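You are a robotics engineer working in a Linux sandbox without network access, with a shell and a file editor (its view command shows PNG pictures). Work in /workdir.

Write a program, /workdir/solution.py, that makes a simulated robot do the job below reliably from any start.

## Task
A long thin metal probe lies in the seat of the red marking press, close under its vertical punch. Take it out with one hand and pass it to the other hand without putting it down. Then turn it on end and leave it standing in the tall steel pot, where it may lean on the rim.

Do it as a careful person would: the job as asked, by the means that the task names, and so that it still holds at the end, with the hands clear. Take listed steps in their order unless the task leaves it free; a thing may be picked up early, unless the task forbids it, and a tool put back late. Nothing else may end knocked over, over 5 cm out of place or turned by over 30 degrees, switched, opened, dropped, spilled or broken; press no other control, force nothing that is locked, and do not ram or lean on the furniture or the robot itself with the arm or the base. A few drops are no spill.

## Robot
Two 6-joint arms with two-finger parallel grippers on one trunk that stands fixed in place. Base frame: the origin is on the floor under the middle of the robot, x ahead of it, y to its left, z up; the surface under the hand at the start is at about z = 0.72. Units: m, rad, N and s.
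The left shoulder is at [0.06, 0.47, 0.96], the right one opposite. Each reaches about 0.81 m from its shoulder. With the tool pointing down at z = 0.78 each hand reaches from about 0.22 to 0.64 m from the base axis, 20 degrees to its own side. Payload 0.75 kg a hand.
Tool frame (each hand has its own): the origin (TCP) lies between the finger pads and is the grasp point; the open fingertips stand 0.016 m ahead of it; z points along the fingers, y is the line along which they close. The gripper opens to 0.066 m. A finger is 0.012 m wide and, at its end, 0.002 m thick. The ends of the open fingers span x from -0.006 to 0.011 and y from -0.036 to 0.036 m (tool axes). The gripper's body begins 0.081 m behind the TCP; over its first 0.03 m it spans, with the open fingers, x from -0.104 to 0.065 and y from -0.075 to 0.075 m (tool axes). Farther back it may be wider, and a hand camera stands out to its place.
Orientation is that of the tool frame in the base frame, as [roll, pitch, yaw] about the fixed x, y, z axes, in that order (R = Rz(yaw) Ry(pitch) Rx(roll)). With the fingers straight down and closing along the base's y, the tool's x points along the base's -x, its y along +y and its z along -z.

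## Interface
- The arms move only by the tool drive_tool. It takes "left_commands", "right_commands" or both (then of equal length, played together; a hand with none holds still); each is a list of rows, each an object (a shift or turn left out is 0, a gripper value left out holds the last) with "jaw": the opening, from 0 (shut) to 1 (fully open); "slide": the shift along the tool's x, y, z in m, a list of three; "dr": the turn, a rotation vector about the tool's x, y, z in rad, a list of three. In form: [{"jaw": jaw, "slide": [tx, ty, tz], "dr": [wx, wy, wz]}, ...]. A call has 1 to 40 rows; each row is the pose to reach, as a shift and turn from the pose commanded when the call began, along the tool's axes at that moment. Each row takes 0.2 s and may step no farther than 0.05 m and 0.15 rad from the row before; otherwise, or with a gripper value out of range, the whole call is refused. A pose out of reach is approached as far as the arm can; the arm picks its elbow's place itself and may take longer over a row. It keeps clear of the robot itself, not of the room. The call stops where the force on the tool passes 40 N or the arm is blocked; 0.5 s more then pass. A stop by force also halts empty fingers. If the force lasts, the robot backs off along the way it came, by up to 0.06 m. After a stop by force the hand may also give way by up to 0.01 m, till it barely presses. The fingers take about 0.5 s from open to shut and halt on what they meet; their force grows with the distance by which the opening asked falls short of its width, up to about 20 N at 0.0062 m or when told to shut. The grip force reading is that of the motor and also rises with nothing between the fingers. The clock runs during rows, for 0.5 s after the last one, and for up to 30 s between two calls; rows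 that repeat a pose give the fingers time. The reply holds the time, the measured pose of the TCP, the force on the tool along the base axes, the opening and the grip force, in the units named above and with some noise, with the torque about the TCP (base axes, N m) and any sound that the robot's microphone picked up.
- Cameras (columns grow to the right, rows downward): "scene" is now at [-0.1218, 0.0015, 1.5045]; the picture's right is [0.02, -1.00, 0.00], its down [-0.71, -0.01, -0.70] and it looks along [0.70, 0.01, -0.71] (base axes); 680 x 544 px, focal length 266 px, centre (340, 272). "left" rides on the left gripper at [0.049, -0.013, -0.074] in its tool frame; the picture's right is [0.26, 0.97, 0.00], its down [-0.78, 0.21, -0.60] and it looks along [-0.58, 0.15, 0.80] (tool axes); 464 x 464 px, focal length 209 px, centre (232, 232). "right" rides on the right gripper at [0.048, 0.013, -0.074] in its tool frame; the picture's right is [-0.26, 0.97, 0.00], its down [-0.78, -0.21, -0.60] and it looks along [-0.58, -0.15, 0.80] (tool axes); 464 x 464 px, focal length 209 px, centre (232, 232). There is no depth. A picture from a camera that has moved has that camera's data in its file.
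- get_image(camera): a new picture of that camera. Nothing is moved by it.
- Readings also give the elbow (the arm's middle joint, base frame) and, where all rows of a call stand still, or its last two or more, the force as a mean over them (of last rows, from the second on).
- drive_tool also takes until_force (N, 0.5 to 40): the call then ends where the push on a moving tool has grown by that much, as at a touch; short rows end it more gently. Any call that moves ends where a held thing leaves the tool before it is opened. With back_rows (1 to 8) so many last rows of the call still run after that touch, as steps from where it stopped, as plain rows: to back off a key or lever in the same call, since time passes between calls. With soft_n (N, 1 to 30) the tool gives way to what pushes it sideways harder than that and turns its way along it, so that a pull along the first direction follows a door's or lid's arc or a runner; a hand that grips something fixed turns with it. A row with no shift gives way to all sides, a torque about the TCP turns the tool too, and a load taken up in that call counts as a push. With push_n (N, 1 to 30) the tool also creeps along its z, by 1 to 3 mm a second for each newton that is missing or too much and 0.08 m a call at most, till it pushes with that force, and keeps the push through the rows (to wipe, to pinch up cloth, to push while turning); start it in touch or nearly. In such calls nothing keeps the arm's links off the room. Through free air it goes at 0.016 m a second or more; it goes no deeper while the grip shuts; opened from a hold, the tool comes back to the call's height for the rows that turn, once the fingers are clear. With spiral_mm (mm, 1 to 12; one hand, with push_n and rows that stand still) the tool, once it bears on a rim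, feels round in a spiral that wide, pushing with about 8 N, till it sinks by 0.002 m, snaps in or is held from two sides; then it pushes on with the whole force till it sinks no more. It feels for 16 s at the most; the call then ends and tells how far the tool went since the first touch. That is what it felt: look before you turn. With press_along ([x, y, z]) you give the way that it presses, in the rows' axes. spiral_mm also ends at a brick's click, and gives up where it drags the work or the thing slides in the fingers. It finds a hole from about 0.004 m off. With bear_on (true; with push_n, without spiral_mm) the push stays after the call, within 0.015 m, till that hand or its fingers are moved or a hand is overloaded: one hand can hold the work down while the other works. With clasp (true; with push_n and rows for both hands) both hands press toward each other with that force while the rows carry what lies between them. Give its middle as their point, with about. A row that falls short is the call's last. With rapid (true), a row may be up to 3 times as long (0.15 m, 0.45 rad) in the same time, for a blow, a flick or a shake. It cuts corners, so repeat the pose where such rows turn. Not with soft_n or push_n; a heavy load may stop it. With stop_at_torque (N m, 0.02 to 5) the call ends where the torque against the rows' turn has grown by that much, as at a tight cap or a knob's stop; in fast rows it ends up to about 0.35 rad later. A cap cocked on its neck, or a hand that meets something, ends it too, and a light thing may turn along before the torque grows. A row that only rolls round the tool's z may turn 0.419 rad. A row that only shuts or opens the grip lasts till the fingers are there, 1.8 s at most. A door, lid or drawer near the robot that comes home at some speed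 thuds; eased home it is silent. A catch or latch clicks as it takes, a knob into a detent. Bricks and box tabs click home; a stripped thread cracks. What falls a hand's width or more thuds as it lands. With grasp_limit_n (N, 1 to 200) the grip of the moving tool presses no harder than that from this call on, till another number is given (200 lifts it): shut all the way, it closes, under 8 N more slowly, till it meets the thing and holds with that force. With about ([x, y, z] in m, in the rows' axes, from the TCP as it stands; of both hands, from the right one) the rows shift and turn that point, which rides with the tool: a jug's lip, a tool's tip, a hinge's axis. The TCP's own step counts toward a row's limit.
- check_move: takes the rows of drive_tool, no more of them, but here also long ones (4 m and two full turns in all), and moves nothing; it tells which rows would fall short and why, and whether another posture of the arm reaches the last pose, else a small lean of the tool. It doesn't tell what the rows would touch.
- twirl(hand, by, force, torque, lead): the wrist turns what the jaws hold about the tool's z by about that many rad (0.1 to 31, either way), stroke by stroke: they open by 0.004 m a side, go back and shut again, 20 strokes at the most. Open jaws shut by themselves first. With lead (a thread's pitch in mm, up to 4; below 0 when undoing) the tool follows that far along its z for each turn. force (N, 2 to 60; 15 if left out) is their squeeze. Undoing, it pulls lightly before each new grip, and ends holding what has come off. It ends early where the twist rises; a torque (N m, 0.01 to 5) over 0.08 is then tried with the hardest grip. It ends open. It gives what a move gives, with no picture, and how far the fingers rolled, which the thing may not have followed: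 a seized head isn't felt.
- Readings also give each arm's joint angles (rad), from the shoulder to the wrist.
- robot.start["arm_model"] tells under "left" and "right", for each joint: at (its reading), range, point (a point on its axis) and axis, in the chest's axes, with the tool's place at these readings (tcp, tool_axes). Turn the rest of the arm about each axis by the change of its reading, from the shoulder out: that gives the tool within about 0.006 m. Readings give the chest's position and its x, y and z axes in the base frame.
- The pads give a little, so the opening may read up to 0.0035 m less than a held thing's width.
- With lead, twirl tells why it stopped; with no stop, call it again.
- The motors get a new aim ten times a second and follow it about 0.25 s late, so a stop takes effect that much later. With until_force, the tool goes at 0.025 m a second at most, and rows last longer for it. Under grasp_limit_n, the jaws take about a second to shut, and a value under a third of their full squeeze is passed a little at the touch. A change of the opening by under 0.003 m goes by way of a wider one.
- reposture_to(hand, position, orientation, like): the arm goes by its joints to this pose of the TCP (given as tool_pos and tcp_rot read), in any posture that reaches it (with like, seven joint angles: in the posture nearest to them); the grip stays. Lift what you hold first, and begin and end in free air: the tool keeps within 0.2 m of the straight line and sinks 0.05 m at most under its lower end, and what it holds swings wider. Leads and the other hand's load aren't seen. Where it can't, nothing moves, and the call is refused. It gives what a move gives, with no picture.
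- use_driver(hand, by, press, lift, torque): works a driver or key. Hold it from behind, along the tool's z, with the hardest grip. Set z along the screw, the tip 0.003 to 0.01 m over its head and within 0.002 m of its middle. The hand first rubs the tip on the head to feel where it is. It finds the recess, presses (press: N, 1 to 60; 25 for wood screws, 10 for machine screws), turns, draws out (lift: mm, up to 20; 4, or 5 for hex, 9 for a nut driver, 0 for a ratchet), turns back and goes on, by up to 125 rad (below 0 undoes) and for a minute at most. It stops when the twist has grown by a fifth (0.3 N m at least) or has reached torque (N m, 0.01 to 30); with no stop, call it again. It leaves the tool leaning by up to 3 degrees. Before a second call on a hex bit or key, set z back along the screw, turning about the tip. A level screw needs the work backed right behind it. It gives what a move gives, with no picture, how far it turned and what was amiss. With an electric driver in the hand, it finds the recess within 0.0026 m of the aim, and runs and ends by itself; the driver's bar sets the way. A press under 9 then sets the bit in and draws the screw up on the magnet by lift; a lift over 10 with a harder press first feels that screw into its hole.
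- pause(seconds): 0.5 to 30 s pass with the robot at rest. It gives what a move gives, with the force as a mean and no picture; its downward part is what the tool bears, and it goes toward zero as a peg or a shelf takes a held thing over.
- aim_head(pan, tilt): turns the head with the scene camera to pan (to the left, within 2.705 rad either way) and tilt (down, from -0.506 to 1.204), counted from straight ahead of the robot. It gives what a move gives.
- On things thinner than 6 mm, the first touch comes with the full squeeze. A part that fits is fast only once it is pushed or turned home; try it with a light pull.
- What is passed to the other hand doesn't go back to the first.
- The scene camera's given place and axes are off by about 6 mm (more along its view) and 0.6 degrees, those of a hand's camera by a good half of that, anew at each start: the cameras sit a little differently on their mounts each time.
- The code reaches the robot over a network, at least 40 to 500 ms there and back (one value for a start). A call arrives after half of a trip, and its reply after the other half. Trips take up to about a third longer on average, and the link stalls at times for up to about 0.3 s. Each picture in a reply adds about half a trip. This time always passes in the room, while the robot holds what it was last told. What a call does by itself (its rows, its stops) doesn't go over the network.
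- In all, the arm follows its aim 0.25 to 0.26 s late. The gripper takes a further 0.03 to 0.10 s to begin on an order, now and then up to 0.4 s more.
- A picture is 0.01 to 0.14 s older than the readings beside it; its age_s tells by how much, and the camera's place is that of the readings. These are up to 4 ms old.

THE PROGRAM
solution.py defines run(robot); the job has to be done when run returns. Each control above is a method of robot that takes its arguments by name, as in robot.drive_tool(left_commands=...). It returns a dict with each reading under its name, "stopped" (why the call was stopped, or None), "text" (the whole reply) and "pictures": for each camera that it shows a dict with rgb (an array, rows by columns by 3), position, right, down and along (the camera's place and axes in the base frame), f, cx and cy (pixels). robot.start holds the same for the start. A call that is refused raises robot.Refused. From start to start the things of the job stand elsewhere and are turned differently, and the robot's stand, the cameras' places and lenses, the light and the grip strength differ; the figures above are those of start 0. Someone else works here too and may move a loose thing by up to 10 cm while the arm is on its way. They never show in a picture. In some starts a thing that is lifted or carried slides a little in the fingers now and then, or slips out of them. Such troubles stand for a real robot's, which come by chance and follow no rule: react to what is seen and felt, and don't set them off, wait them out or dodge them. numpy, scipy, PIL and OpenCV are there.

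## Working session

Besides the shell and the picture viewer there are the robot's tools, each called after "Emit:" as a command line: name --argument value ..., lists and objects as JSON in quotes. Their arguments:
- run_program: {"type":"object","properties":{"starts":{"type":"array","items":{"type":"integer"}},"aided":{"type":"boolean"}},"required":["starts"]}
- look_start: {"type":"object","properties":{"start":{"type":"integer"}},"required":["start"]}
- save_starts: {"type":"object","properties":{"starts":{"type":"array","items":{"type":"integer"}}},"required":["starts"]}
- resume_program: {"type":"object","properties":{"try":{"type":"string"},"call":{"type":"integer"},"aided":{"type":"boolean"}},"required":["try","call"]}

Start 0 reads:
time: 0.0
left_tool_pos: [0.3252, 0.1401, 1.0637]
left_tcp_rot: [3.131, -0.007, -3.141]
left_force: [0.8, -0.9, 1.5]
left_moment: [-0.02, -0.01, -0.01]
left_grip_width: 0.066
left_finger_force: 0.0
left_joint angles: [0.894, 0.232, 0.0, 1.255, 0.0, 1.667, 0.894]
left_elbow: [0.1402, 0.371, 1.2379]
right_tool_pos: [0.4083, -0.2229, 1.0165]
right_tcp_rot: [-3.135, -0.005, 3.141]
right_force: [-0.5, -0.5, 0.1]
right_moment: [-0.03, 0.02, -0.02]
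right_grip_width: 0.066
right_finger_force: 0.2
right_joint angles: [0.618, 0.243, 0.0, 1.4, -0.002, 1.51, 0.616]
right_elbow: [0.166, -0.395, 1.2371]
chest position: [0.0, -0.0002, 0.9601]
chest axes: [[1.0, 0.0, 0.0], [0.0, 1.0, 0.0], [0.0, 0.0, 1.0]]
head pan, tilt: [0.017, 0.791]
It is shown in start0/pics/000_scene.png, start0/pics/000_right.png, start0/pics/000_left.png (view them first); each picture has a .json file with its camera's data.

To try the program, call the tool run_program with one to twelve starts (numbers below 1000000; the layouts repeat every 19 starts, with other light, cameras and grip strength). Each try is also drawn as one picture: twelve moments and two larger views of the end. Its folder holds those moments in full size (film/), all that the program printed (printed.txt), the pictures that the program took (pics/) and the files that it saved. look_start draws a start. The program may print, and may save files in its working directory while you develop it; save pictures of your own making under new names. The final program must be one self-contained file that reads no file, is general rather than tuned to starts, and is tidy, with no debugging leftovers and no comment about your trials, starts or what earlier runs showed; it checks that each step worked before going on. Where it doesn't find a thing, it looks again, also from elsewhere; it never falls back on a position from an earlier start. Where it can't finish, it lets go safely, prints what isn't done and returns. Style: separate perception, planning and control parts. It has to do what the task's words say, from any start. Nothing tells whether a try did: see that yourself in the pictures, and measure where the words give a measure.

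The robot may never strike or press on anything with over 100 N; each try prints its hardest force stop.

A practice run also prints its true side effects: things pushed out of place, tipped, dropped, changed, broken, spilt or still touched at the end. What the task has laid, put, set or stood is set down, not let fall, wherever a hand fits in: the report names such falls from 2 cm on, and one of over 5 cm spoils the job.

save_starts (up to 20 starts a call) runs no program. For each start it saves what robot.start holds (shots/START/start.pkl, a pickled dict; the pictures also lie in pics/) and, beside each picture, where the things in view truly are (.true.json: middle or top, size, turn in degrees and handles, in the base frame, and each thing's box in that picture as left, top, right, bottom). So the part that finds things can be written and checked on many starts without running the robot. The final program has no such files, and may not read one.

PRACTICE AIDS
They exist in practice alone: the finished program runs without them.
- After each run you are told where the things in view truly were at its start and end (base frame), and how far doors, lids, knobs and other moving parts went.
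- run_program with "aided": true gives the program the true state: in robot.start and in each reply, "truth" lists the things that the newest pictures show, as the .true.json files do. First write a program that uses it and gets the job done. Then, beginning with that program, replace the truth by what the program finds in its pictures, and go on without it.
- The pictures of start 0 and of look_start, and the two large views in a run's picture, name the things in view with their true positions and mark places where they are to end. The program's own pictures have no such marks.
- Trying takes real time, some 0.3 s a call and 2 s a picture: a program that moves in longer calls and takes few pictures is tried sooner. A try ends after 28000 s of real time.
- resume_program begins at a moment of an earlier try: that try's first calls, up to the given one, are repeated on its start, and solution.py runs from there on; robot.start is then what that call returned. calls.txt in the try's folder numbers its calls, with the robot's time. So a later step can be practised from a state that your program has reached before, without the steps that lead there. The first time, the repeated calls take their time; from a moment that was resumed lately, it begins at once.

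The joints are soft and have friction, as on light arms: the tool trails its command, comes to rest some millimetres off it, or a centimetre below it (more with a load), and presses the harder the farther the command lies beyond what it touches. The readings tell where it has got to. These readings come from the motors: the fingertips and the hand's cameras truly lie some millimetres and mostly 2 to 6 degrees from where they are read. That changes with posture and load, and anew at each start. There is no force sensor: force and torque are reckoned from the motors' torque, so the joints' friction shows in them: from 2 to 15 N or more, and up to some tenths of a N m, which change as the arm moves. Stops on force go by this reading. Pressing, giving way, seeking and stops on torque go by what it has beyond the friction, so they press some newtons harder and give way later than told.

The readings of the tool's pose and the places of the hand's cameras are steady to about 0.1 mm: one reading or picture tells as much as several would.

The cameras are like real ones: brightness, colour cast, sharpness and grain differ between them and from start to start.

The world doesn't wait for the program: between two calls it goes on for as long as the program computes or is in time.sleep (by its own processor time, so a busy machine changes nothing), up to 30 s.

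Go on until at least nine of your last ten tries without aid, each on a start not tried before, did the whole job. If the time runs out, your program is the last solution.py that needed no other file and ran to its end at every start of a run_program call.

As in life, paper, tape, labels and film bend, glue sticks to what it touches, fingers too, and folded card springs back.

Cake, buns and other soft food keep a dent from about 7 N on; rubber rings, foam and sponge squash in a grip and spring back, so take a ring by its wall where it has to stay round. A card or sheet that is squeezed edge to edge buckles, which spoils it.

```bash
cd /workdir; ls -laR . | head -50; for f in start0/pics/*.json; do echo $f; cat $f; echo; done; nproc; free -g; python3 -V
```

```text
.:
total 16
drwxr-xr-x  4 agent agent 4096 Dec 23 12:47 .
drwxr-xr-x 22 root  root  4096 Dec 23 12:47 ..
drwxr-xr-x  2 agent agent 4096 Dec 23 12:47 pics
drwxr-xr-x  3 agent agent 4096 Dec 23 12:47 start0

./pics:
total 8
drwxr-xr-x 2 agent agent 4096 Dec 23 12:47 .
drwxr-xr-x 4 agent agent 4096 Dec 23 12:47 ..

./start0:
total 12
drwxr-xr-x 3 agent agent 4096 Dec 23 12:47 .
drwxr-xr-x 4 agent agent 4096 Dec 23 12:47 ..
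drwxr-xr-x 2 agent agent 4096 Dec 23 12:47 pics

./start0/pics:
total 1164
drwxr-xr-x 2 agent agent   4096 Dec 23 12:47 .
drwxr-xr-x 3 agent agent   4096 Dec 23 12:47 ..
-rw-r--r-- 1 agent agent    197 Jan  1  1970 000_left.json
-rw-r--r-- 1 agent agent 284191 Jan  1  1970 000_left.png
-rw-r--r-- 1 agent agent    199 Jan  1  1970 000_right.json
-rw-r--r-- 1 agent agent 291909 Jan  1  1970 000_right.png
-rw-r--r-- 1 agent agent    198 Jan  1  1970 000_scene.json
-rw-r--r-- 1 agent agent 586885 Jan  1  1970 000_scene.png
start0/pics/000_left.json
{"position": [0.2778, 0.1271, 1.1384], "right": [-0.2567, 0.9664, 0.0102], "down": [0.7792, 0.2007, 0.5939], "along": [0.5719, 0.1604, -0.8046], "f": 209.2, "cx": 232.0, "cy": 232.0, "age_s": 0.03}
start0/pics/000_right.json
{"position": [0.3605, -0.2095, 1.0911], "right": [0.256, 0.9666, -0.009], "down": [0.7791, -0.2008, 0.5939], "along": [0.5723, -0.1591, -0.8045], "f": 209.2, "cx": 232.0, "cy": 232.0, "age_s": 0.027}
start0/pics/000_scene.json
{"position": [-0.1218, 0.0015, 1.5045], "right": [0.0169, -0.9999, 0.0], "down": [-0.7103, -0.012, -0.7038], "along": [0.7037, 0.0119, -0.7104], "f": 265.6, "cx": 340.0, "cy": 272.0, "age_s": 0.027}
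2
               total        used        free      shared  buff/cache   available
Mem:               3           0           3           0           0           3
Swap:              0           0           0
Python 3.13.15
```

View /workdir/start0/pics/000_scene.png

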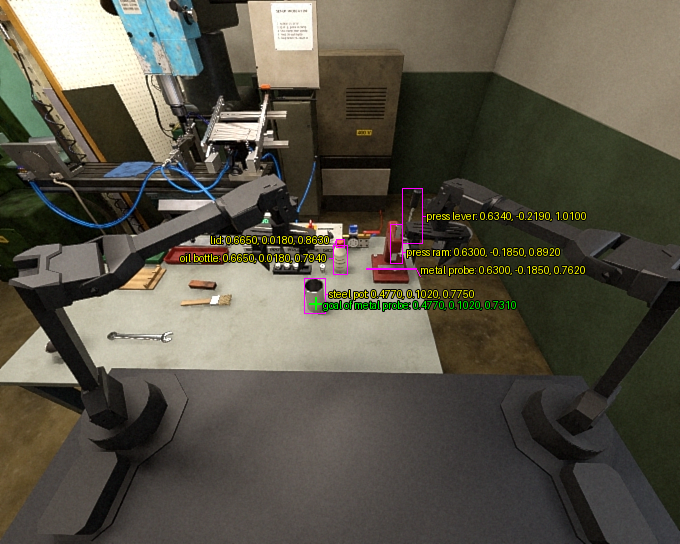

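View /workdir/start0/pics/000_right.png

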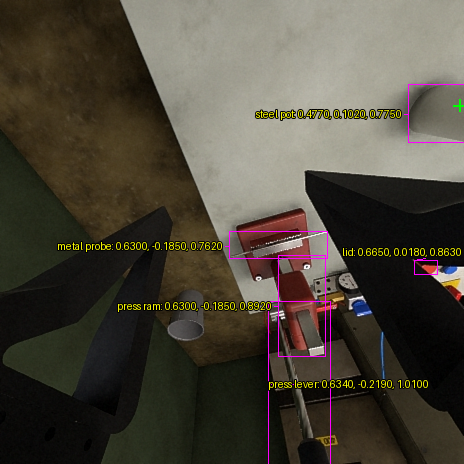

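View /workdir/start0/pics/000_left.png

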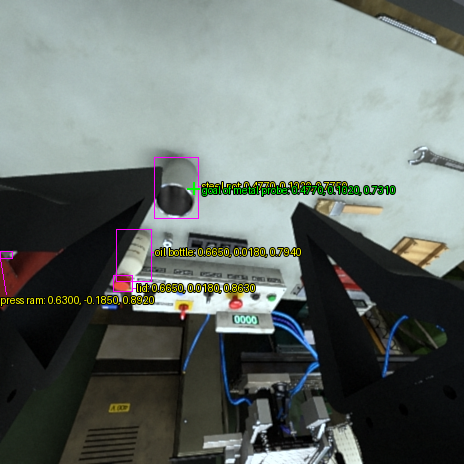

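Emit:
save_starts --starts '[0,1,2,3,4,5,6,7,8,9,10,11,12,13,14,15,16,17,18]'

```text
shots/0: start.pkl, pics/000_scene.true.json, pics/000_right.true.json, pics/000_left.true.json
shots/1: start.pkl, pics/000_scene.true.json, pics/000_right.true.json, pics/000_left.true.json
shots/2: start.pkl, pics/000_scene.true.json, pics/000_right.true.json, pics/000_left.true.json
shots/3: start.pkl, pics/000_scene.true.json, pics/000_right.true.json, pics/000_left.true.json
shots/4: start.pkl, pics/000_scene.true.json, pics/000_right.true.json, pics/000_left.true.json
shots/5: start.pkl, pics/000_scene.true.json, pics/000_right.true.json, pics/000_left.true.json
shots/6: start.pkl, pics/000_scene.true.json, pics/000_right.true.json, pics/000_left.true.json
shots/7: start.pkl, pics/000_scene.true.json, pics/000_right.true.json, pics/000_left.true.json
shots/8: start.pkl, pics/000_scene.true.json, pics/000_right.true.json, pics/000_left.true.json
shots/9: start.pkl, pics/000_scene.true.json, pics/000_right.true.json, pics/000_left.true.json
shots/10: start.pkl, pics/000_scene.true.json, pics/000_right.true.json, pics/000_left.true.json
shots/11: start.pkl, pics/000_scene.true.json, pics/000_right.true.json, pics/000_left.true.json
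shots/12: start.pkl, pics/000_scene.true.json, pics/000_right.true.json, pics/000_left.true.json
shots/13: start.pkl, pics/000_scene.true.json, pics/000_right.true.json, pics/000_left.true.json
shots/14: start.pkl, pics/000_scene.true.json, pics/000_right.true.json, pics/000_left.true.json
shots/15: start.pkl, pics/000_scene.true.json, pics/000_right.true.json, pics/000_left.true.json
shots/16: start.pkl, pics/000_scene.true.json, pics/000_right.true.json, pics/000_left.true.json
shots/17: start.pkl, pics/000_scene.true.json, pics/000_right.true.json, pics/000_left.true.json
shots/18: start.pkl, pics/000_scene.true.json, pics/000_right.true.json, pics/000_left.true.json
```

```bash
cd /workdir; ls shots/0 shots/0/pics; cat shots/0/pics/000_scene.true.json; echo; python3 -c "
import pickle
d=pickle.load(open('shots/0/start.pkl','rb'))
for k,v in d.items():
    if k=='pictures':
        for c,p in v.items(): print(c,{a:(b if a!='rgb' else b.shape) for a,b in p.items()})
    else: print(k,repr(v))
"; pip list 2>/dev/null
```

```text
shots/0:
pics
start.pkl

shots/0/pics:
000_left.json
000_left.png
000_left.true.json
000_right.json
000_right.png
000_right.true.json
000_scene.json
000_scene.png
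000_scene.true.json
{"time_s": 0.0, "things": [{"name": "metal probe", "centre": [0.63, -0.185, 0.762], "size": [0.199, 0.004, 0.004], "yaw": -90.0, "tilt": 0, "foot_top_z": [0.76, 0.764], "box": [366, 268, 416, 269]}, {"name": "steel pot", "centre": [0.477, 0.102, 0.775], "size": [0.066, 0.066, 0.11], "yaw": -72.0, "tilt": 0, "foot_top_z": [0.72, 0.83], "box": [304, 278, 325, 313]}, {"name": "press lever", "centre": [0.634, -0.219, 1.01], "handles": [[0.623, -0.219, 1.075]], "moves": "turns", "axis": [0.0, -1.0, 0.0], "pivot": [0.655, -0.219, 0.89], "now": -0.0, "shut_open": [0.0, 85.0], "box": [402, 188, 422, 243]}, {"name": "press ram", "centre": [0.63, -0.185, 0.892], "moves": "slides", "axis": [0.0, 0.0, -1.0], "now": -0.0, "shut_open": [0.0, 0.038], "box": [390, 224, 402, 263]}, {"name": "lid", "centre": [0.665, 0.018, 0.863], "size": [0.03, 0.03, 0.016], "yaw": -90.0, "tilt": 0, "foot_top_z": [0.855, 0.871], "box": [336, 239, 344, 247]}, {"name": "oil bottle", "centre": [0.665, 0.018, 0.794], "size": [0.052, 0.052, 0.148], "yaw": -90.0, "tilt": 0, "foot_top_z": [0.72, 0.868], "box": [333, 245, 347, 274]}]}
stopped None
text 'time: 0.0\nleft_tool_pos: [0.3252, 0.1401, 1.0637]\nleft_tcp_rot: [3.131, -0.007, -3.141]\nleft_force: [0.8, -0.9, 1.5]\nleft_moment: [-0.02, -0.01, -0.01]\nleft_grip_width: 0.066\nleft_finger_force: 0.0\nleft_joint angles: [0.894, 0.232, 0.0, 1.255, 0.0, 1.667, 0.894]\nleft_elbow: [0.1402, 0.371, 1.2379]\nright_tool_pos: [0.4083, -0.2229, 1.0165]\nright_tcp_rot: [-3.135, -0.005, 3.141]\nright_force: [-0.5, -0.5, 0.1]\nright_moment: [-0.03, 0.02, -0.02]\nright_grip_width: 0.066\nright_finger_force: 0.2\nright_joint angles: [0.618, 0.243, 0.0, 1.4, -0.002, 1.51, 0.616]\nright_elbow: [0.166, -0.395, 1.2371]\nchest position: [0.0, -0.0002, 0.9601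]\nchest axes: [[1.0, 0.0, 0.0], [0.0, 1.0, 0.0], [0.0, 0.0, 1.0]]\nhead pan, tilt: [0.017, 0.791]'
time 0.0
left_tool_pos [0.3252, 0.1401, 1.0637]
left_tcp_rot [3.131, -0.007, -3.141]
left_force [0.8, -0.9, 1.5]
left_moment [-0.02, -0.01, -0.01]
left_grip_width 0.066
left_finger_force 0.0
left_joint angles [0.894, 0.232, 0.0, 1.255, 0.0, 1.667, 0.894]
left_elbow [0.1402, 0.371, 1.2379]
right_tool_pos [0.4083, -0.2229, 1.0165]
right_tcp_rot [-3.135, -0.005, 3.141]
right_force [-0.5, -0.5, 0.1]
right_moment [-0.03, 0.02, -0.02]
right_grip_width 0.066
right_finger_force 0.2
right_joint angles [0.618, 0.243, 0.0, 1.4, -0.002, 1.51, 0.616]
right_elbow [0.166, -0.395, 1.2371]
chest position [0.0, -0.0002, 0.9601]
chest axes [[1.0, 0.0, 0.0], [0.0, 1.0, 0.0], [0.0, 0.0, 1.0]]
head pan, tilt [0.017, 0.791]
scene {'position': array([-1.2180e-01,  1.5000e-03,  1.5045e+00]), 'right': array([ 0.0169, -0.9999,  0.    ]), 'down': array([-0.7103, -0.012 , -0.7038]), 'along': array([ 0.7037,  0.0119, -0.7104]), 'f': 265.6, 'cx': 340.0, 'cy': 272.0, 'age_s': 0.027, 'rgb': (544, 680, 3)}
right {'position': array([ 0.3605, -0.2095,  1.0911]), 'right': array([ 0.256 ,  0.9666, -0.009 ]), 'down': array([ 0.7791, -0.2008,  0.5939]), 'along': array([ 0.5723, -0.1591, -0.8045]), 'f': 209.2, 'cx': 232.0, 'cy': 232.0, 'age_s': 0.027, 'rgb': (464, 464, 3)}
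left {'position': array([0.2778, 0.1271, 1.1384]), 'right': array([-0.2567,  0.9664,  0.0102]), 'down': array([0.7792, 0.2007, 0.5939]), 'along': array([ 0.5719,  0.1604, -0.8046]), 'f': 209.2, 'cx': 232.0, 'cy': 232.0, 'age_s': 0.03, 'rgb': (464, 464, 3)}
arm_model {'left': {'at': [0.89361, 0.23195, 0.0, 1.25559, -0.00035, 1.66679, 0.89308], 'range': [[-3.05433, 3.05433], [-1.81514, 1.22173], [0.0, 0.0], [0.03491, 3.10669], [-3.05433, 3.05433], [-1.8326, 2.19911], [-3.05433, 3.05433]], 'point': [[0.06, 0.47, -0.048], [0.06, 0.47, 0.0], [0.06, 0.47, 0.0], [0.1395, 0.3711, 0.2783], [0.2644, 0.2158, 0.2949], [0.3268, 0.1381, 0.3033], [0.326, 0.1391, 0.1985]], 'axis': [[0.0, 0.0, -1.0], [0.7794, 0.6266, 0.0], [0.0, 0.0, 0.0], [0.7794, 0.6266, 0.0], [-0.6244, 0.7767, -0.0833], [0.7793, 0.6266, 0.0004], [0.0075, -0.01, 0.9999]], 'slides': [False, False, False, False, False, False, False], 'tcp': [0.3254, 0.1401, 0.1035], 'tool_axes': [[-1.0, -0.0003, 0.0067], [-0.0003, 1.0, 0.01], [-0.0067, 0.01, -0.9999]]}, 'right': {'at': [0.61732, 0.2419, 0.0, 1.39923, -0.00157, 1.51006, 0.6168], 'range': [[-3.05433, 3.05433], [-1.81514, 1.22173], [0.0, 0.0], [0.03491, 3.10669], [-3.05433, 3.05433], [-1.8326, 2.19911], [-3.05433, 3.05433]], 'point': [[0.06, -0.47, -0.0481], [0.06, -0.47, 0.0], [0.06, -0.47, 0.0], [0.1657, -0.3949, 0.277], [0.3284, -0.2794, 0.263], [0.4097, -0.2217, 0.256], [0.409, -0.2224, 0.1512]], 'axis': [[0.0, 0.0, 1.0], [-0.5789, 0.8154, 0.0], [0.0, 0.0, 0.0], [-0.5789, 0.8154, 0.0], [0.8134, 0.5775, -0.0702], [-0.579, 0.8153, -0.0016], [-0.0069, -0.0068, -1.0]], 'slides': [False, False, False, False, False, False, False], 'tcp': [0.4084, -0.223, 0.0562], 'tool_axes': [[-1.0, 0.0001, 0.0061], [0.0001, 1.0, -0.0068], [-0.0061, -0.0068, -1.0]]}}
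```

```bash
cd /workdir; python3 -c "
import pickle,json
for s in range(19):
    d=pickle.load(open(f'shots/{s}/start.pkl','rb'))
    t=json.load(open(f'shots/{s}/pics/000_scene.true.json'))['things']
    print('== ',s,d['left_tool_pos'],d['right_tool_pos'],d['head pan, tilt'],d['chest position'], [round(p['f'],1) for p in d['pictures'].values()], d['pictures']['scene']['position'])
    for x in t:
        print('    ',x['name'],x['centre'],x.get('size'),x.get('yaw'),x.get('foot_top_z'),x.get('handles'),x.get('pivot'),x.get('axis'),x.get('shut_open'))
"; python3 -c "import cv2,scipy,numpy;print(cv2.__version__,scipy.__version__,numpy.__version__)"; python3 -c "import matplotlib"; python3 -c "import mujoco"
```

```text
==  0 [0.3252, 0.1401, 1.0637] [0.4083, -0.2229, 1.0165] [0.017, 0.791] [0.0, -0.0002, 0.9601] [265.6, 209.2, 209.2] [-1.2180e-01  1.5000e-03  1.5045e+00]
     metal probe [0.63, -0.185, 0.762] [0.199, 0.004, 0.004] -90.0 [0.76, 0.764] None None None None
     steel pot [0.477, 0.102, 0.775] [0.066, 0.066, 0.11] -72.0 [0.72, 0.83] None None None None
     press lever [0.634, -0.219, 1.01] None None None [[0.623, -0.219, 1.075]] [0.655, -0.219, 0.89] [0.0, -1.0, 0.0] [0.0, 85.0]
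     press ram [0.63, -0.185, 0.892] None None None None None [0.0, 0.0, -1.0] [0.0, 0.038]
     lid [0.665, 0.018, 0.863] [0.03, 0.03, 0.016] -90.0 [0.855, 0.871] None None None None
     oil bottle [0.665, 0.018, 0.794] [0.052, 0.052, 0.148] -90.0 [0.72, 0.868] None None None None
==  1 [0.3358, 0.1123, 1.0153] [0.3145, -0.1634, 1.0655] [0.037, 1.054] [-0.0001, -0.0001, 0.9602] [299.9, 209.2, 209.2] [-0.138   0.0025  1.484 ]
     metal probe [0.63, -0.385, 0.762] [0.199, 0.004, 0.004] -90.0 [0.76, 0.764] None None None None
     steel pot [0.37, 0.3, 0.775] [0.066, 0.066, 0.11] -80.0 [0.72, 0.83] None None None None
     lid [0.665, 0.094, 0.863] [0.03, 0.03, 0.016] -90.0 [0.855, 0.871] None None None None
     chip brush [0.483, 0.31, 0.727] [0.18, 0.04, 0.016] -84.0 [0.718, 0.737] None None None None
     oil bottle [0.665, 0.094, 0.794] [0.052, 0.052, 0.148] -90.0 [0.72, 0.868] None None None None
     press lever [0.634, -0.419, 1.01] None None None [[0.623, -0.419, 1.075]] [0.655, -0.419, 0.89] [0.0, -1.0, 0.0] [0.0, 85.0]
     collet [0.65, 0.164, 0.738] [0.024, 0.024, 0.035] -90.0 [0.72, 0.755] None None None None
     press ram [0.63, -0.385, 0.892] None None None None None [0.0, 0.0, -1.0] [0.0, 0.038]
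     oilstone [0.56, 0.35, 0.731] [0.1, 0.028, 0.022] -95.0 [0.72, 0.742] None None None None
     left bench drawer [0.332, 0.277, 0.603] None None None [[0.153, 0.277, 0.62]] None [-1.0, 0.0, 0.0] [0.0, 0.34]
     collet [0.65, 0.271, 0.741] [0.024, 0.024, 0.035] -90.0 [0.724, 0.759] None None None None
==  2 [0.3362, 0.1106, 1.016] [0.4372, -0.2782, 1.016] [-0.218, 0.801] [-0.0003, -0.0, 0.9598] [298.5, 209.2, 209.2] [-0.1243 -0.0183  1.5035]
     metal probe [0.68, -0.235, 0.762] [0.199, 0.004, 0.004] -90.0 [0.76, 0.764] None None None None
     steel pot [0.42, 0.14, 0.775] [0.066, 0.066, 0.11] -52.0 [0.72, 0.83] None None None None
     press lever [0.684, -0.269, 1.01] None None None [[0.673, -0.269, 1.075]] [0.705, -0.269, 0.89] [0.0, -1.0, 0.0] [0.0, 85.0]
     press ram [0.68, -0.235, 0.892] None None None None None [0.0, 0.0, -1.0] [0.0, 0.038]
     lid [0.715, -0.072, 0.863] [0.03, 0.03, 0.016] -90.0 [0.855, 0.871] None None None None
     oil bottle [0.715, -0.072, 0.794] [0.052, 0.052, 0.148] -90.0 [0.72, 0.868] None None None None
==  3 [0.3314, 0.1253, 1.0165] [0.3247, -0.7179, 1.006] [-0.255, 0.803] [-0.0001, -0.0001, 0.9599] [287.2, 209.2, 209.2] [-0.1251 -0.0213  1.5035]
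     metal probe [0.668, -0.223, 0.762] [0.199, 0.004, 0.004] -135.0 [0.76, 0.764] None None None None
     steel pot [0.709, 0.216, 0.775] [0.066, 0.066, 0.11] -74.0 [0.72, 0.83] None None None None
==  4 [0.35, 0.0571, 1.0348] [0.3109, -0.2798, 1.1205] [-0.103, 1.07] [-0.0, 0.0001, 0.96] [313.2, 209.2, 209.2] [-0.1394 -0.0069  1.483 ]
     metal probe [0.58, -0.435, 0.762] [0.199, 0.004, 0.004] -90.0 [0.76, 0.764] None None None None
     steel pot [0.34, 0.171, 0.775] [0.066, 0.066, 0.11] 31.0 [0.72, 0.83] None None None None
     lid [0.615, 0.04, 0.863] [0.03, 0.03, 0.016] -90.0 [0.855, 0.871] None None None None
     press lever [0.584, -0.469, 1.01] None None None [[0.573, -0.469, 1.075]] [0.605, -0.469, 0.89] [0.0, -1.0, 0.0] [0.0, 85.0]
     oil bottle [0.615, 0.04, 0.794] [0.052, 0.052, 0.148] -90.0 [0.72, 0.868] None None None None
     chip brush [0.433, 0.26, 0.727] [0.18, 0.04, 0.016] -84.0 [0.718, 0.737] None None None None
     press ram [0.58, -0.435, 0.892] None None None None None [0.0, 0.0, -1.0] [0.0, 0.038]
     collet [0.6, 0.11, 0.738] [0.024, 0.024, 0.035] -90.0 [0.72, 0.755] None None None None
     collet [0.6, 0.217, 0.741] [0.024, 0.024, 0.035] -90.0 [0.724, 0.759] None None None None
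     oilstone [0.51, 0.3, 0.731] [0.1, 0.028, 0.022] -95.0 [0.72, 0.742] None None None None
     emergency stop [0.725, 0.035, 0.824] None None None [[0.725, 0.035, 0.828]] None [0.0, 0.0, -1.0] [0.0, 0.008]
     collet [0.6, 0.253, 0.741] [0.024, 0.024, 0.035] -90.0 [0.724, 0.759] None None None None
     collet rack [0.6, 0.235, 0.731] [0.156, 0.04, 0.022] -90.0 [0.72, 0.742] None None None None
     spindle stop button [0.72, 0.095, 0.804] None None None [[0.72, 0.095, 0.808]] None [0.0, 0.0, -1.0] [0.0, 0.004]
     spindle start button [0.72, 0.145, 0.804] None None None [[0.72, 0.145, 0.808]] None [0.0, 0.0, -1.0] [0.0, 0.004]
     spindle speed dial [0.722, -0.04, 0.807] None None None [[0.722, -0.04, 0.814]] [0.722, -0.04, 0.795] [0.0, 0.0, -1.0] [0.0, 120.0]
==  5 [0.3262, 0.1371, 1.0158] [0.3253, -0.1386, 1.0162] [0.007, 0.995] [0.0, -0.0, 0.9599] [313.3, 209.2, 209.2] [-1.3380e-01  5.0000e-04  1.4882e+00]
     metal probe [0.63, -0.385, 0.762] [0.199, 0.004, 0.004] -90.0 [0.76, 0.764] None None None None
     steel pot [0.406, 0.303, 0.775] [0.066, 0.066, 0.11] 177.0 [0.72, 0.83] None None None None
     chip brush [0.483, 0.31, 0.727] [0.18, 0.04, 0.016] -84.0 [0.718, 0.737] None None None None
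     lid [0.665, 0.092, 0.863] [0.03, 0.03, 0.016] -90.0 [0.855, 0.871] None None None None
     press ram [0.63, -0.385, 0.892] None None None None None [0.0, 0.0, -1.0] [0.0, 0.038]
     oil bottle [0.665, 0.092, 0.794] [0.052, 0.052, 0.148] -90.0 [0.72, 0.868] None None None None
     press lever [0.634, -0.419, 1.01] None None None [[0.623, -0.419, 1.075]] [0.655, -0.419, 0.89] [0.0, -1.0, 0.0] [0.0, 85.0]
     oilstone [0.56, 0.35, 0.731] [0.1, 0.028, 0.022] -95.0 [0.72, 0.742] None None None None
     collet [0.65, 0.162, 0.738] [0.024, 0.024, 0.035] -90.0 [0.72, 0.755] None None None None
     left bench drawer [0.332, 0.277, 0.603] None None None [[0.153, 0.278, 0.62]] None [-1.0, 0.0, 0.0] [0.0, 0.34]
     spanner [0.335, 0.475, 0.725] [0.215, 0.039, 0.011] -90.0 [0.718, 0.732] [[0.334, 0.474, 0.725]] None None None
     collet [0.65, 0.269, 0.741] [0.024, 0.024, 0.035] -90.0 [0.724, 0.759] None None None None
==  6 [0.2772, 0.0868, 1.0915] [0.3261, -0.7201, 1.0792] [-0.284, 0.901] [0.0001, 0.0001, 0.96] [262.5, 209.2, 209.2] [-0.131  -0.0222  1.4954]
     metal probe [0.668, -0.223, 0.762] [0.199, 0.004, 0.004] -135.0 [0.76, 0.764] None None None None
     steel pot [0.697, 0.214, 0.775] [0.066, 0.066, 0.11] -34.0 [0.72, 0.83] None None None None
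==  7 [0.2776, 0.0852, 1.0843] [0.2811, -0.2162, 1.1446] [-0.124, 0.906] [0.0, -0.0001, 0.9599] [316.5, 209.2, 209.2] [-0.1288 -0.0098  1.4949]
     metal probe [0.58, -0.385, 0.762] [0.199, 0.004, 0.004] -90.0 [0.76, 0.764] None None None None
     steel pot [0.317, 0.2, 0.775] [0.066, 0.066, 0.11] 109.0 [0.72, 0.83] None None None None
     press lever [0.584, -0.419, 1.01] None None None [[0.573, -0.419, 1.075]] [0.605, -0.419, 0.89] [0.0, -1.0, 0.0] [0.0, 85.0]
     lid [0.615, 0.098, 0.863] [0.03, 0.03, 0.016] -90.0 [0.855, 0.871] None None None None
     press ram [0.58, -0.385, 0.892] None None None None None [0.0, 0.0, -1.0] [0.0, 0.038]
     chip brush [0.433, 0.31, 0.727] [0.18, 0.04, 0.016] -84.0 [0.718, 0.737] None None None None
==  8 [0.3311, 0.1254, 1.016] [0.3212, -0.7211, 1.0022] [0.304, 0.689] [-0.0001, -0.0001, 0.96] [263.8, 209.2, 209.2] [-0.1212  0.0269  1.5134]
     metal probe [0.68, -0.235, 0.762] [0.199, 0.004, 0.004] -90.0 [0.76, 0.764] None None None None
     steel pot [0.483, 0.215, 0.775] [0.066, 0.066, 0.11] 57.0 [0.72, 0.83] None None None None
     lid [0.715, 0.243, 0.863] [0.03, 0.03, 0.016] -90.0 [0.855, 0.871] None None None None
     right bench drawer [0.382, -0.038, 0.603] None None None [[0.203, -0.037, 0.62]] None [-1.0, 0.0, 0.0] [0.0, 0.34]
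==  9 [0.2732, 0.096, 1.0897] [0.2862, -0.7552, 1.0443] [0.236, 0.682] [0.0001, 0.0001, 0.96] [261.2, 209.2, 209.2] [-0.1194  0.0211  1.5139]
     metal probe [0.68, -0.335, 0.762] [0.199, 0.004, 0.004] -90.0 [0.76, 0.764] None None None None
     steel pot [0.377, 0.173, 0.775] [0.066, 0.066, 0.11] -146.0 [0.72, 0.83] None None None None
     lid [0.636, -0.025, 0.863] [0.03, 0.03, 0.016] -90.0 [0.855, 0.871] None None None None
==  10 [0.3125, 0.1662, 1.0671] [0.3502, -0.6919, 1.0728] [0.101, 0.929] [-0.0, 0.0, 0.96] [319.8, 209.2, 209.2] [-0.13    0.0078  1.4932]
     metal probe [0.63, -0.185, 0.762] [0.199, 0.004, 0.004] -90.0 [0.76, 0.764] None None None None
     steel pot [0.48, 0.292, 0.775] [0.066, 0.066, 0.11] 142.0 [0.72, 0.83] None None None None
     lid [0.665, 0.245, 0.863] [0.03, 0.03, 0.016] -90.0 [0.855, 0.871] None None None None
==  11 [0.2792, 0.0787, 1.0895] [0.3532, -0.2875, 1.0976] [-0.066, 0.857] [-0.0001, -0.0001, 0.9597] [308.7, 209.2, 209.2] [-0.1255 -0.0054  1.4989]
     metal probe [0.68, -0.335, 0.762] [0.199, 0.004, 0.004] -90.0 [0.76, 0.764] None None None None
     steel pot [0.436, 0.118, 0.775] [0.066, 0.066, 0.11] 136.0 [0.72, 0.83] None None None None
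     press lever [0.684, -0.369, 1.01] None None None [[0.673, -0.369, 1.075]] [0.705, -0.369, 0.89] [0.0, -1.0, 0.0] [0.0, 85.0]
     press ram [0.68, -0.335, 0.892] None None None None None [0.0, 0.0, -1.0] [0.0, 0.038]
==  12 [0.2862, 0.0504, 1.0606] [0.3349, -0.3131, 1.0692] [-0.293, 0.873] [0.0, -0.0, 0.9602] [260.9, 209.2, 209.2] [-0.1297 -0.0233  1.4976]
     metal probe [0.58, -0.335, 0.762] [0.199, 0.004, 0.004] -90.0 [0.76, 0.764] None None None None
     steel pot [0.372, 0.07, 0.775] [0.066, 0.066, 0.11] 81.0 [0.72, 0.83] None None None None
     press lever [0.584, -0.369, 1.01] None None None [[0.573, -0.369, 1.075]] [0.605, -0.369, 0.89] [0.0, -1.0, 0.0] [0.0, 85.0]
     press ram [0.58, -0.335, 0.892] None None None None None [0.0, 0.0, -1.0] [0.0, 0.038]
     lid [0.615, 0.013, 0.863] [0.03, 0.03, 0.016] -90.0 [0.855, 0.871] None None None None
     oil bottle [0.615, 0.013, 0.794] [0.052, 0.052, 0.148] -90.0 [0.72, 0.868] None None None None
     collet [0.6, 0.083, 0.738] [0.024, 0.024, 0.035] -90.0 [0.72, 0.755] None None None None
==  13 [0.3331, 0.1199, 1.0154] [0.3195, -0.7267, 1.0695] [-0.173, 0.895] [-0.0001, 0.0001, 0.9602] [327.9, 209.2, 209.2] [-0.1288 -0.0137  1.4958]
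     metal probe [0.68, -0.235, 0.762] [0.199, 0.004, 0.004] -90.0 [0.76, 0.764] None None None None
     steel pot [0.43, 0.202, 0.775] [0.066, 0.066, 0.11] -28.0 [0.72, 0.83] None None None None
     lid [0.715, -0.013, 0.863] [0.03, 0.03, 0.016] -90.0 [0.855, 0.871] None None None None
     right bench drawer [0.382, -0.038, 0.603] None None None [[0.203, -0.038, 0.62]] None [-1.0, 0.0, 0.0] [0.0, 0.34]
==  14 [0.3334, 0.1194, 1.0153] [0.3044, -0.1819, 1.0931] [-0.044, 0.897] [0.0001, 0.0, 0.9601] [263.7, 209.2, 209.2] [-0.1277 -0.0034  1.4957]
     metal probe [0.68, -0.235, 0.762] [0.199, 0.004, 0.004] -90.0 [0.76, 0.764] None None None None
     steel pot [0.416, 0.095, 0.775] [0.066, 0.066, 0.11] 101.0 [0.72, 0.83] None None None None
     press lever [0.684, -0.269, 1.01] None None None [[0.673, -0.269, 1.075]] [0.705, -0.269, 0.89] [0.0, -1.0, 0.0] [0.0, 85.0]
     lid [0.715, 0.16, 0.863] [0.03, 0.03, 0.016] -90.0 [0.855, 0.871] None None None None
     press ram [0.68, -0.235, 0.892] None None None None None [0.0, 0.0, -1.0] [0.0, 0.038]
     oil bottle [0.715, 0.16, 0.794] [0.052, 0.052, 0.148] -90.0 [0.72, 0.868] None None None None
     right bench drawer [0.382, -0.038, 0.603] None None None [[0.203, -0.038, 0.62]] None [-1.0, 0.0, 0.0] [0.0, 0.34]
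==  15 [0.3226, 0.1454, 1.0441] [0.406, -0.2338, 1.0166] [-0.002, 1.08] [-0.0, 0.0002, 0.9598] [266.9, 209.2, 209.2] [-1.3980e-01 -1.0000e-04  1.4822e+00]
     metal probe [0.63, -0.185, 0.762] [0.199, 0.004, 0.004] -90.0 [0.76, 0.764] None None None None
     steel pot [0.334, 0.164, 0.775] [0.066, 0.066, 0.11] 137.0 [0.72, 0.83] None None None None
     press lever [0.634, -0.219, 1.01] None None None [[0.623, -0.219, 1.075]] [0.655, -0.219, 0.89] [0.0, -1.0, 0.0] [0.0, 85.0]
     press ram [0.63, -0.185, 0.892] None None None None None [0.0, 0.0, -1.0] [0.0, 0.038]
     lid [0.665, -0.034, 0.863] [0.03, 0.03, 0.016] -90.0 [0.855, 0.871] None None None None
     oil bottle [0.665, -0.034, 0.794] [0.052, 0.052, 0.148] -90.0 [0.72, 0.868] None None None None
     collet [0.65, 0.143, 0.741] [0.024, 0.024, 0.035] -90.0 [0.724, 0.759] None None None None
     collet [0.65, 0.18, 0.741] [0.024, 0.024, 0.035] -90.0 [0.724, 0.759] None None None None
==  16 [0.3445, 0.0825, 1.0148] [0.2777, -0.7634, 1.0876] [0.183, 0.674] [0.0, -0.0001, 0.9599] [275.4, 209.2, 209.2] [-0.118   0.0165  1.5147]
     metal probe [0.68, -0.335, 0.762] [0.199, 0.004, 0.004] -90.0 [0.76, 0.764] None None None None
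     steel pot [0.43, 0.127, 0.775] [0.066, 0.066, 0.11] 174.0 [0.72, 0.83] None None None None
     lid [0.617, -0.025, 0.863] [0.03, 0.03, 0.016] -90.0 [0.855, 0.871] None None None None
     oil bottle [0.617, -0.025, 0.794] [0.052, 0.052, 0.148] -90.0 [0.72, 0.868] None None None None
     collet [0.602, 0.045, 0.738] [0.024, 0.024, 0.035] -90.0 [0.72, 0.755] None None None None
     collet [0.602, 0.152, 0.741] [0.024, 0.024, 0.035] -90.0 [0.724, 0.759] None None None None
     collet [0.602, 0.188, 0.741] [0.024, 0.024, 0.035] -90.0 [0.724, 0.759] None None None None
     collet rack [0.602, 0.17, 0.731] [0.156, 0.04, 0.022] -90.0 [0.72, 0.742] None None None None
     collet [0.602, 0.225, 0.741] [0.024, 0.024, 0.035] -90.0 [0.724, 0.759] None None None None
     chip brush [0.533, 0.36, 0.727] [0.18, 0.04, 0.016] -84.0 [0.718, 0.737] None None None None
==  17 [0.3218, 0.1478, 1.0454] [0.3101, -0.7357, 1.0682] [0.206, 1.028] [0.0001, -0.0, 0.96] [339.5, 209.2, 209.2] [-0.1376  0.0145  1.4858]
     metal probe [0.68, -0.235, 0.762] [0.199, 0.004, 0.004] -90.0 [0.76, 0.764] None None None None
     steel pot [0.382, 0.162, 0.775] [0.066, 0.066, 0.11] 12.0 [0.72, 0.83] None None None None
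     lid [0.715, 0.182, 0.863] [0.03, 0.03, 0.016] -90.0 [0.855, 0.871] None None None None
==  18 [0.3289, 0.1331, 1.0588] [0.3771, -0.1807, 1.0158] [0.072, 0.873] [-0.0001, 0.0, 0.9601] [292.2, 209.2, 209.2] [-0.1265  0.0058  1.4976]
     metal probe [0.63, -0.185, 0.762] [0.199, 0.004, 0.004] -90.0 [0.76, 0.764] None None None None
     steel pot [0.375, 0.219, 0.775] [0.066, 0.066, 0.11] 149.0 [0.72, 0.83] None None None None
     press lever [0.634, -0.219, 1.01] None None None [[0.623, -0.219, 1.075]] [0.655, -0.219, 0.89] [0.0, -1.0, 0.0] [0.0, 85.0]
     press ram [0.63, -0.185, 0.892] None None None None None [0.0, 0.0, -1.0] [0.0, 0.038]
     lid [0.665, 0.065, 0.863] [0.03, 0.03, 0.016] -90.0 [0.855, 0.871] None None None None
     oil bottle [0.665, 0.065, 0.794] [0.052, 0.052, 0.148] -90.0 [0.72, 0.868] None None None None
4.12.0 1.16.1 2.3.5Traceback (most recent call last):
  File "<string>", line 1, in <module>
    import matplotlib
ModuleNotFoundError: No module named 'matplotlib'
```

```bash
cd /workdir; mkdir -p dev; python3 -c "
import pickle,json,numpy as np,cv2
ims=[]
for s in range(19):
    d=pickle.load(open(f'shots/{s}/start.pkl','rb'))
    im=d['pictures']['scene']['rgb'][150:400,170:510].copy()
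    im=cv2.resize(im,None,fx=1.5,fy=1.5,interpolation=cv2.INTER_CUBIC)
    cv2.putText(im,str(s),(5,25),0,0.9,(255,255,0),2)
    ims.append(im)
ims.append(ims[0]*0)
for k in range(2):
    sub=ims[k*10:k*10+10]+[ims[0]*0]*2
    M=np.vstack([np.hstack(sub[i*3:i*3+3]) for i in range(4)])
    cv2.imwrite(f'dev/m{k}.png',M[:,:,::-1])
"
```

```text
(no output)
```

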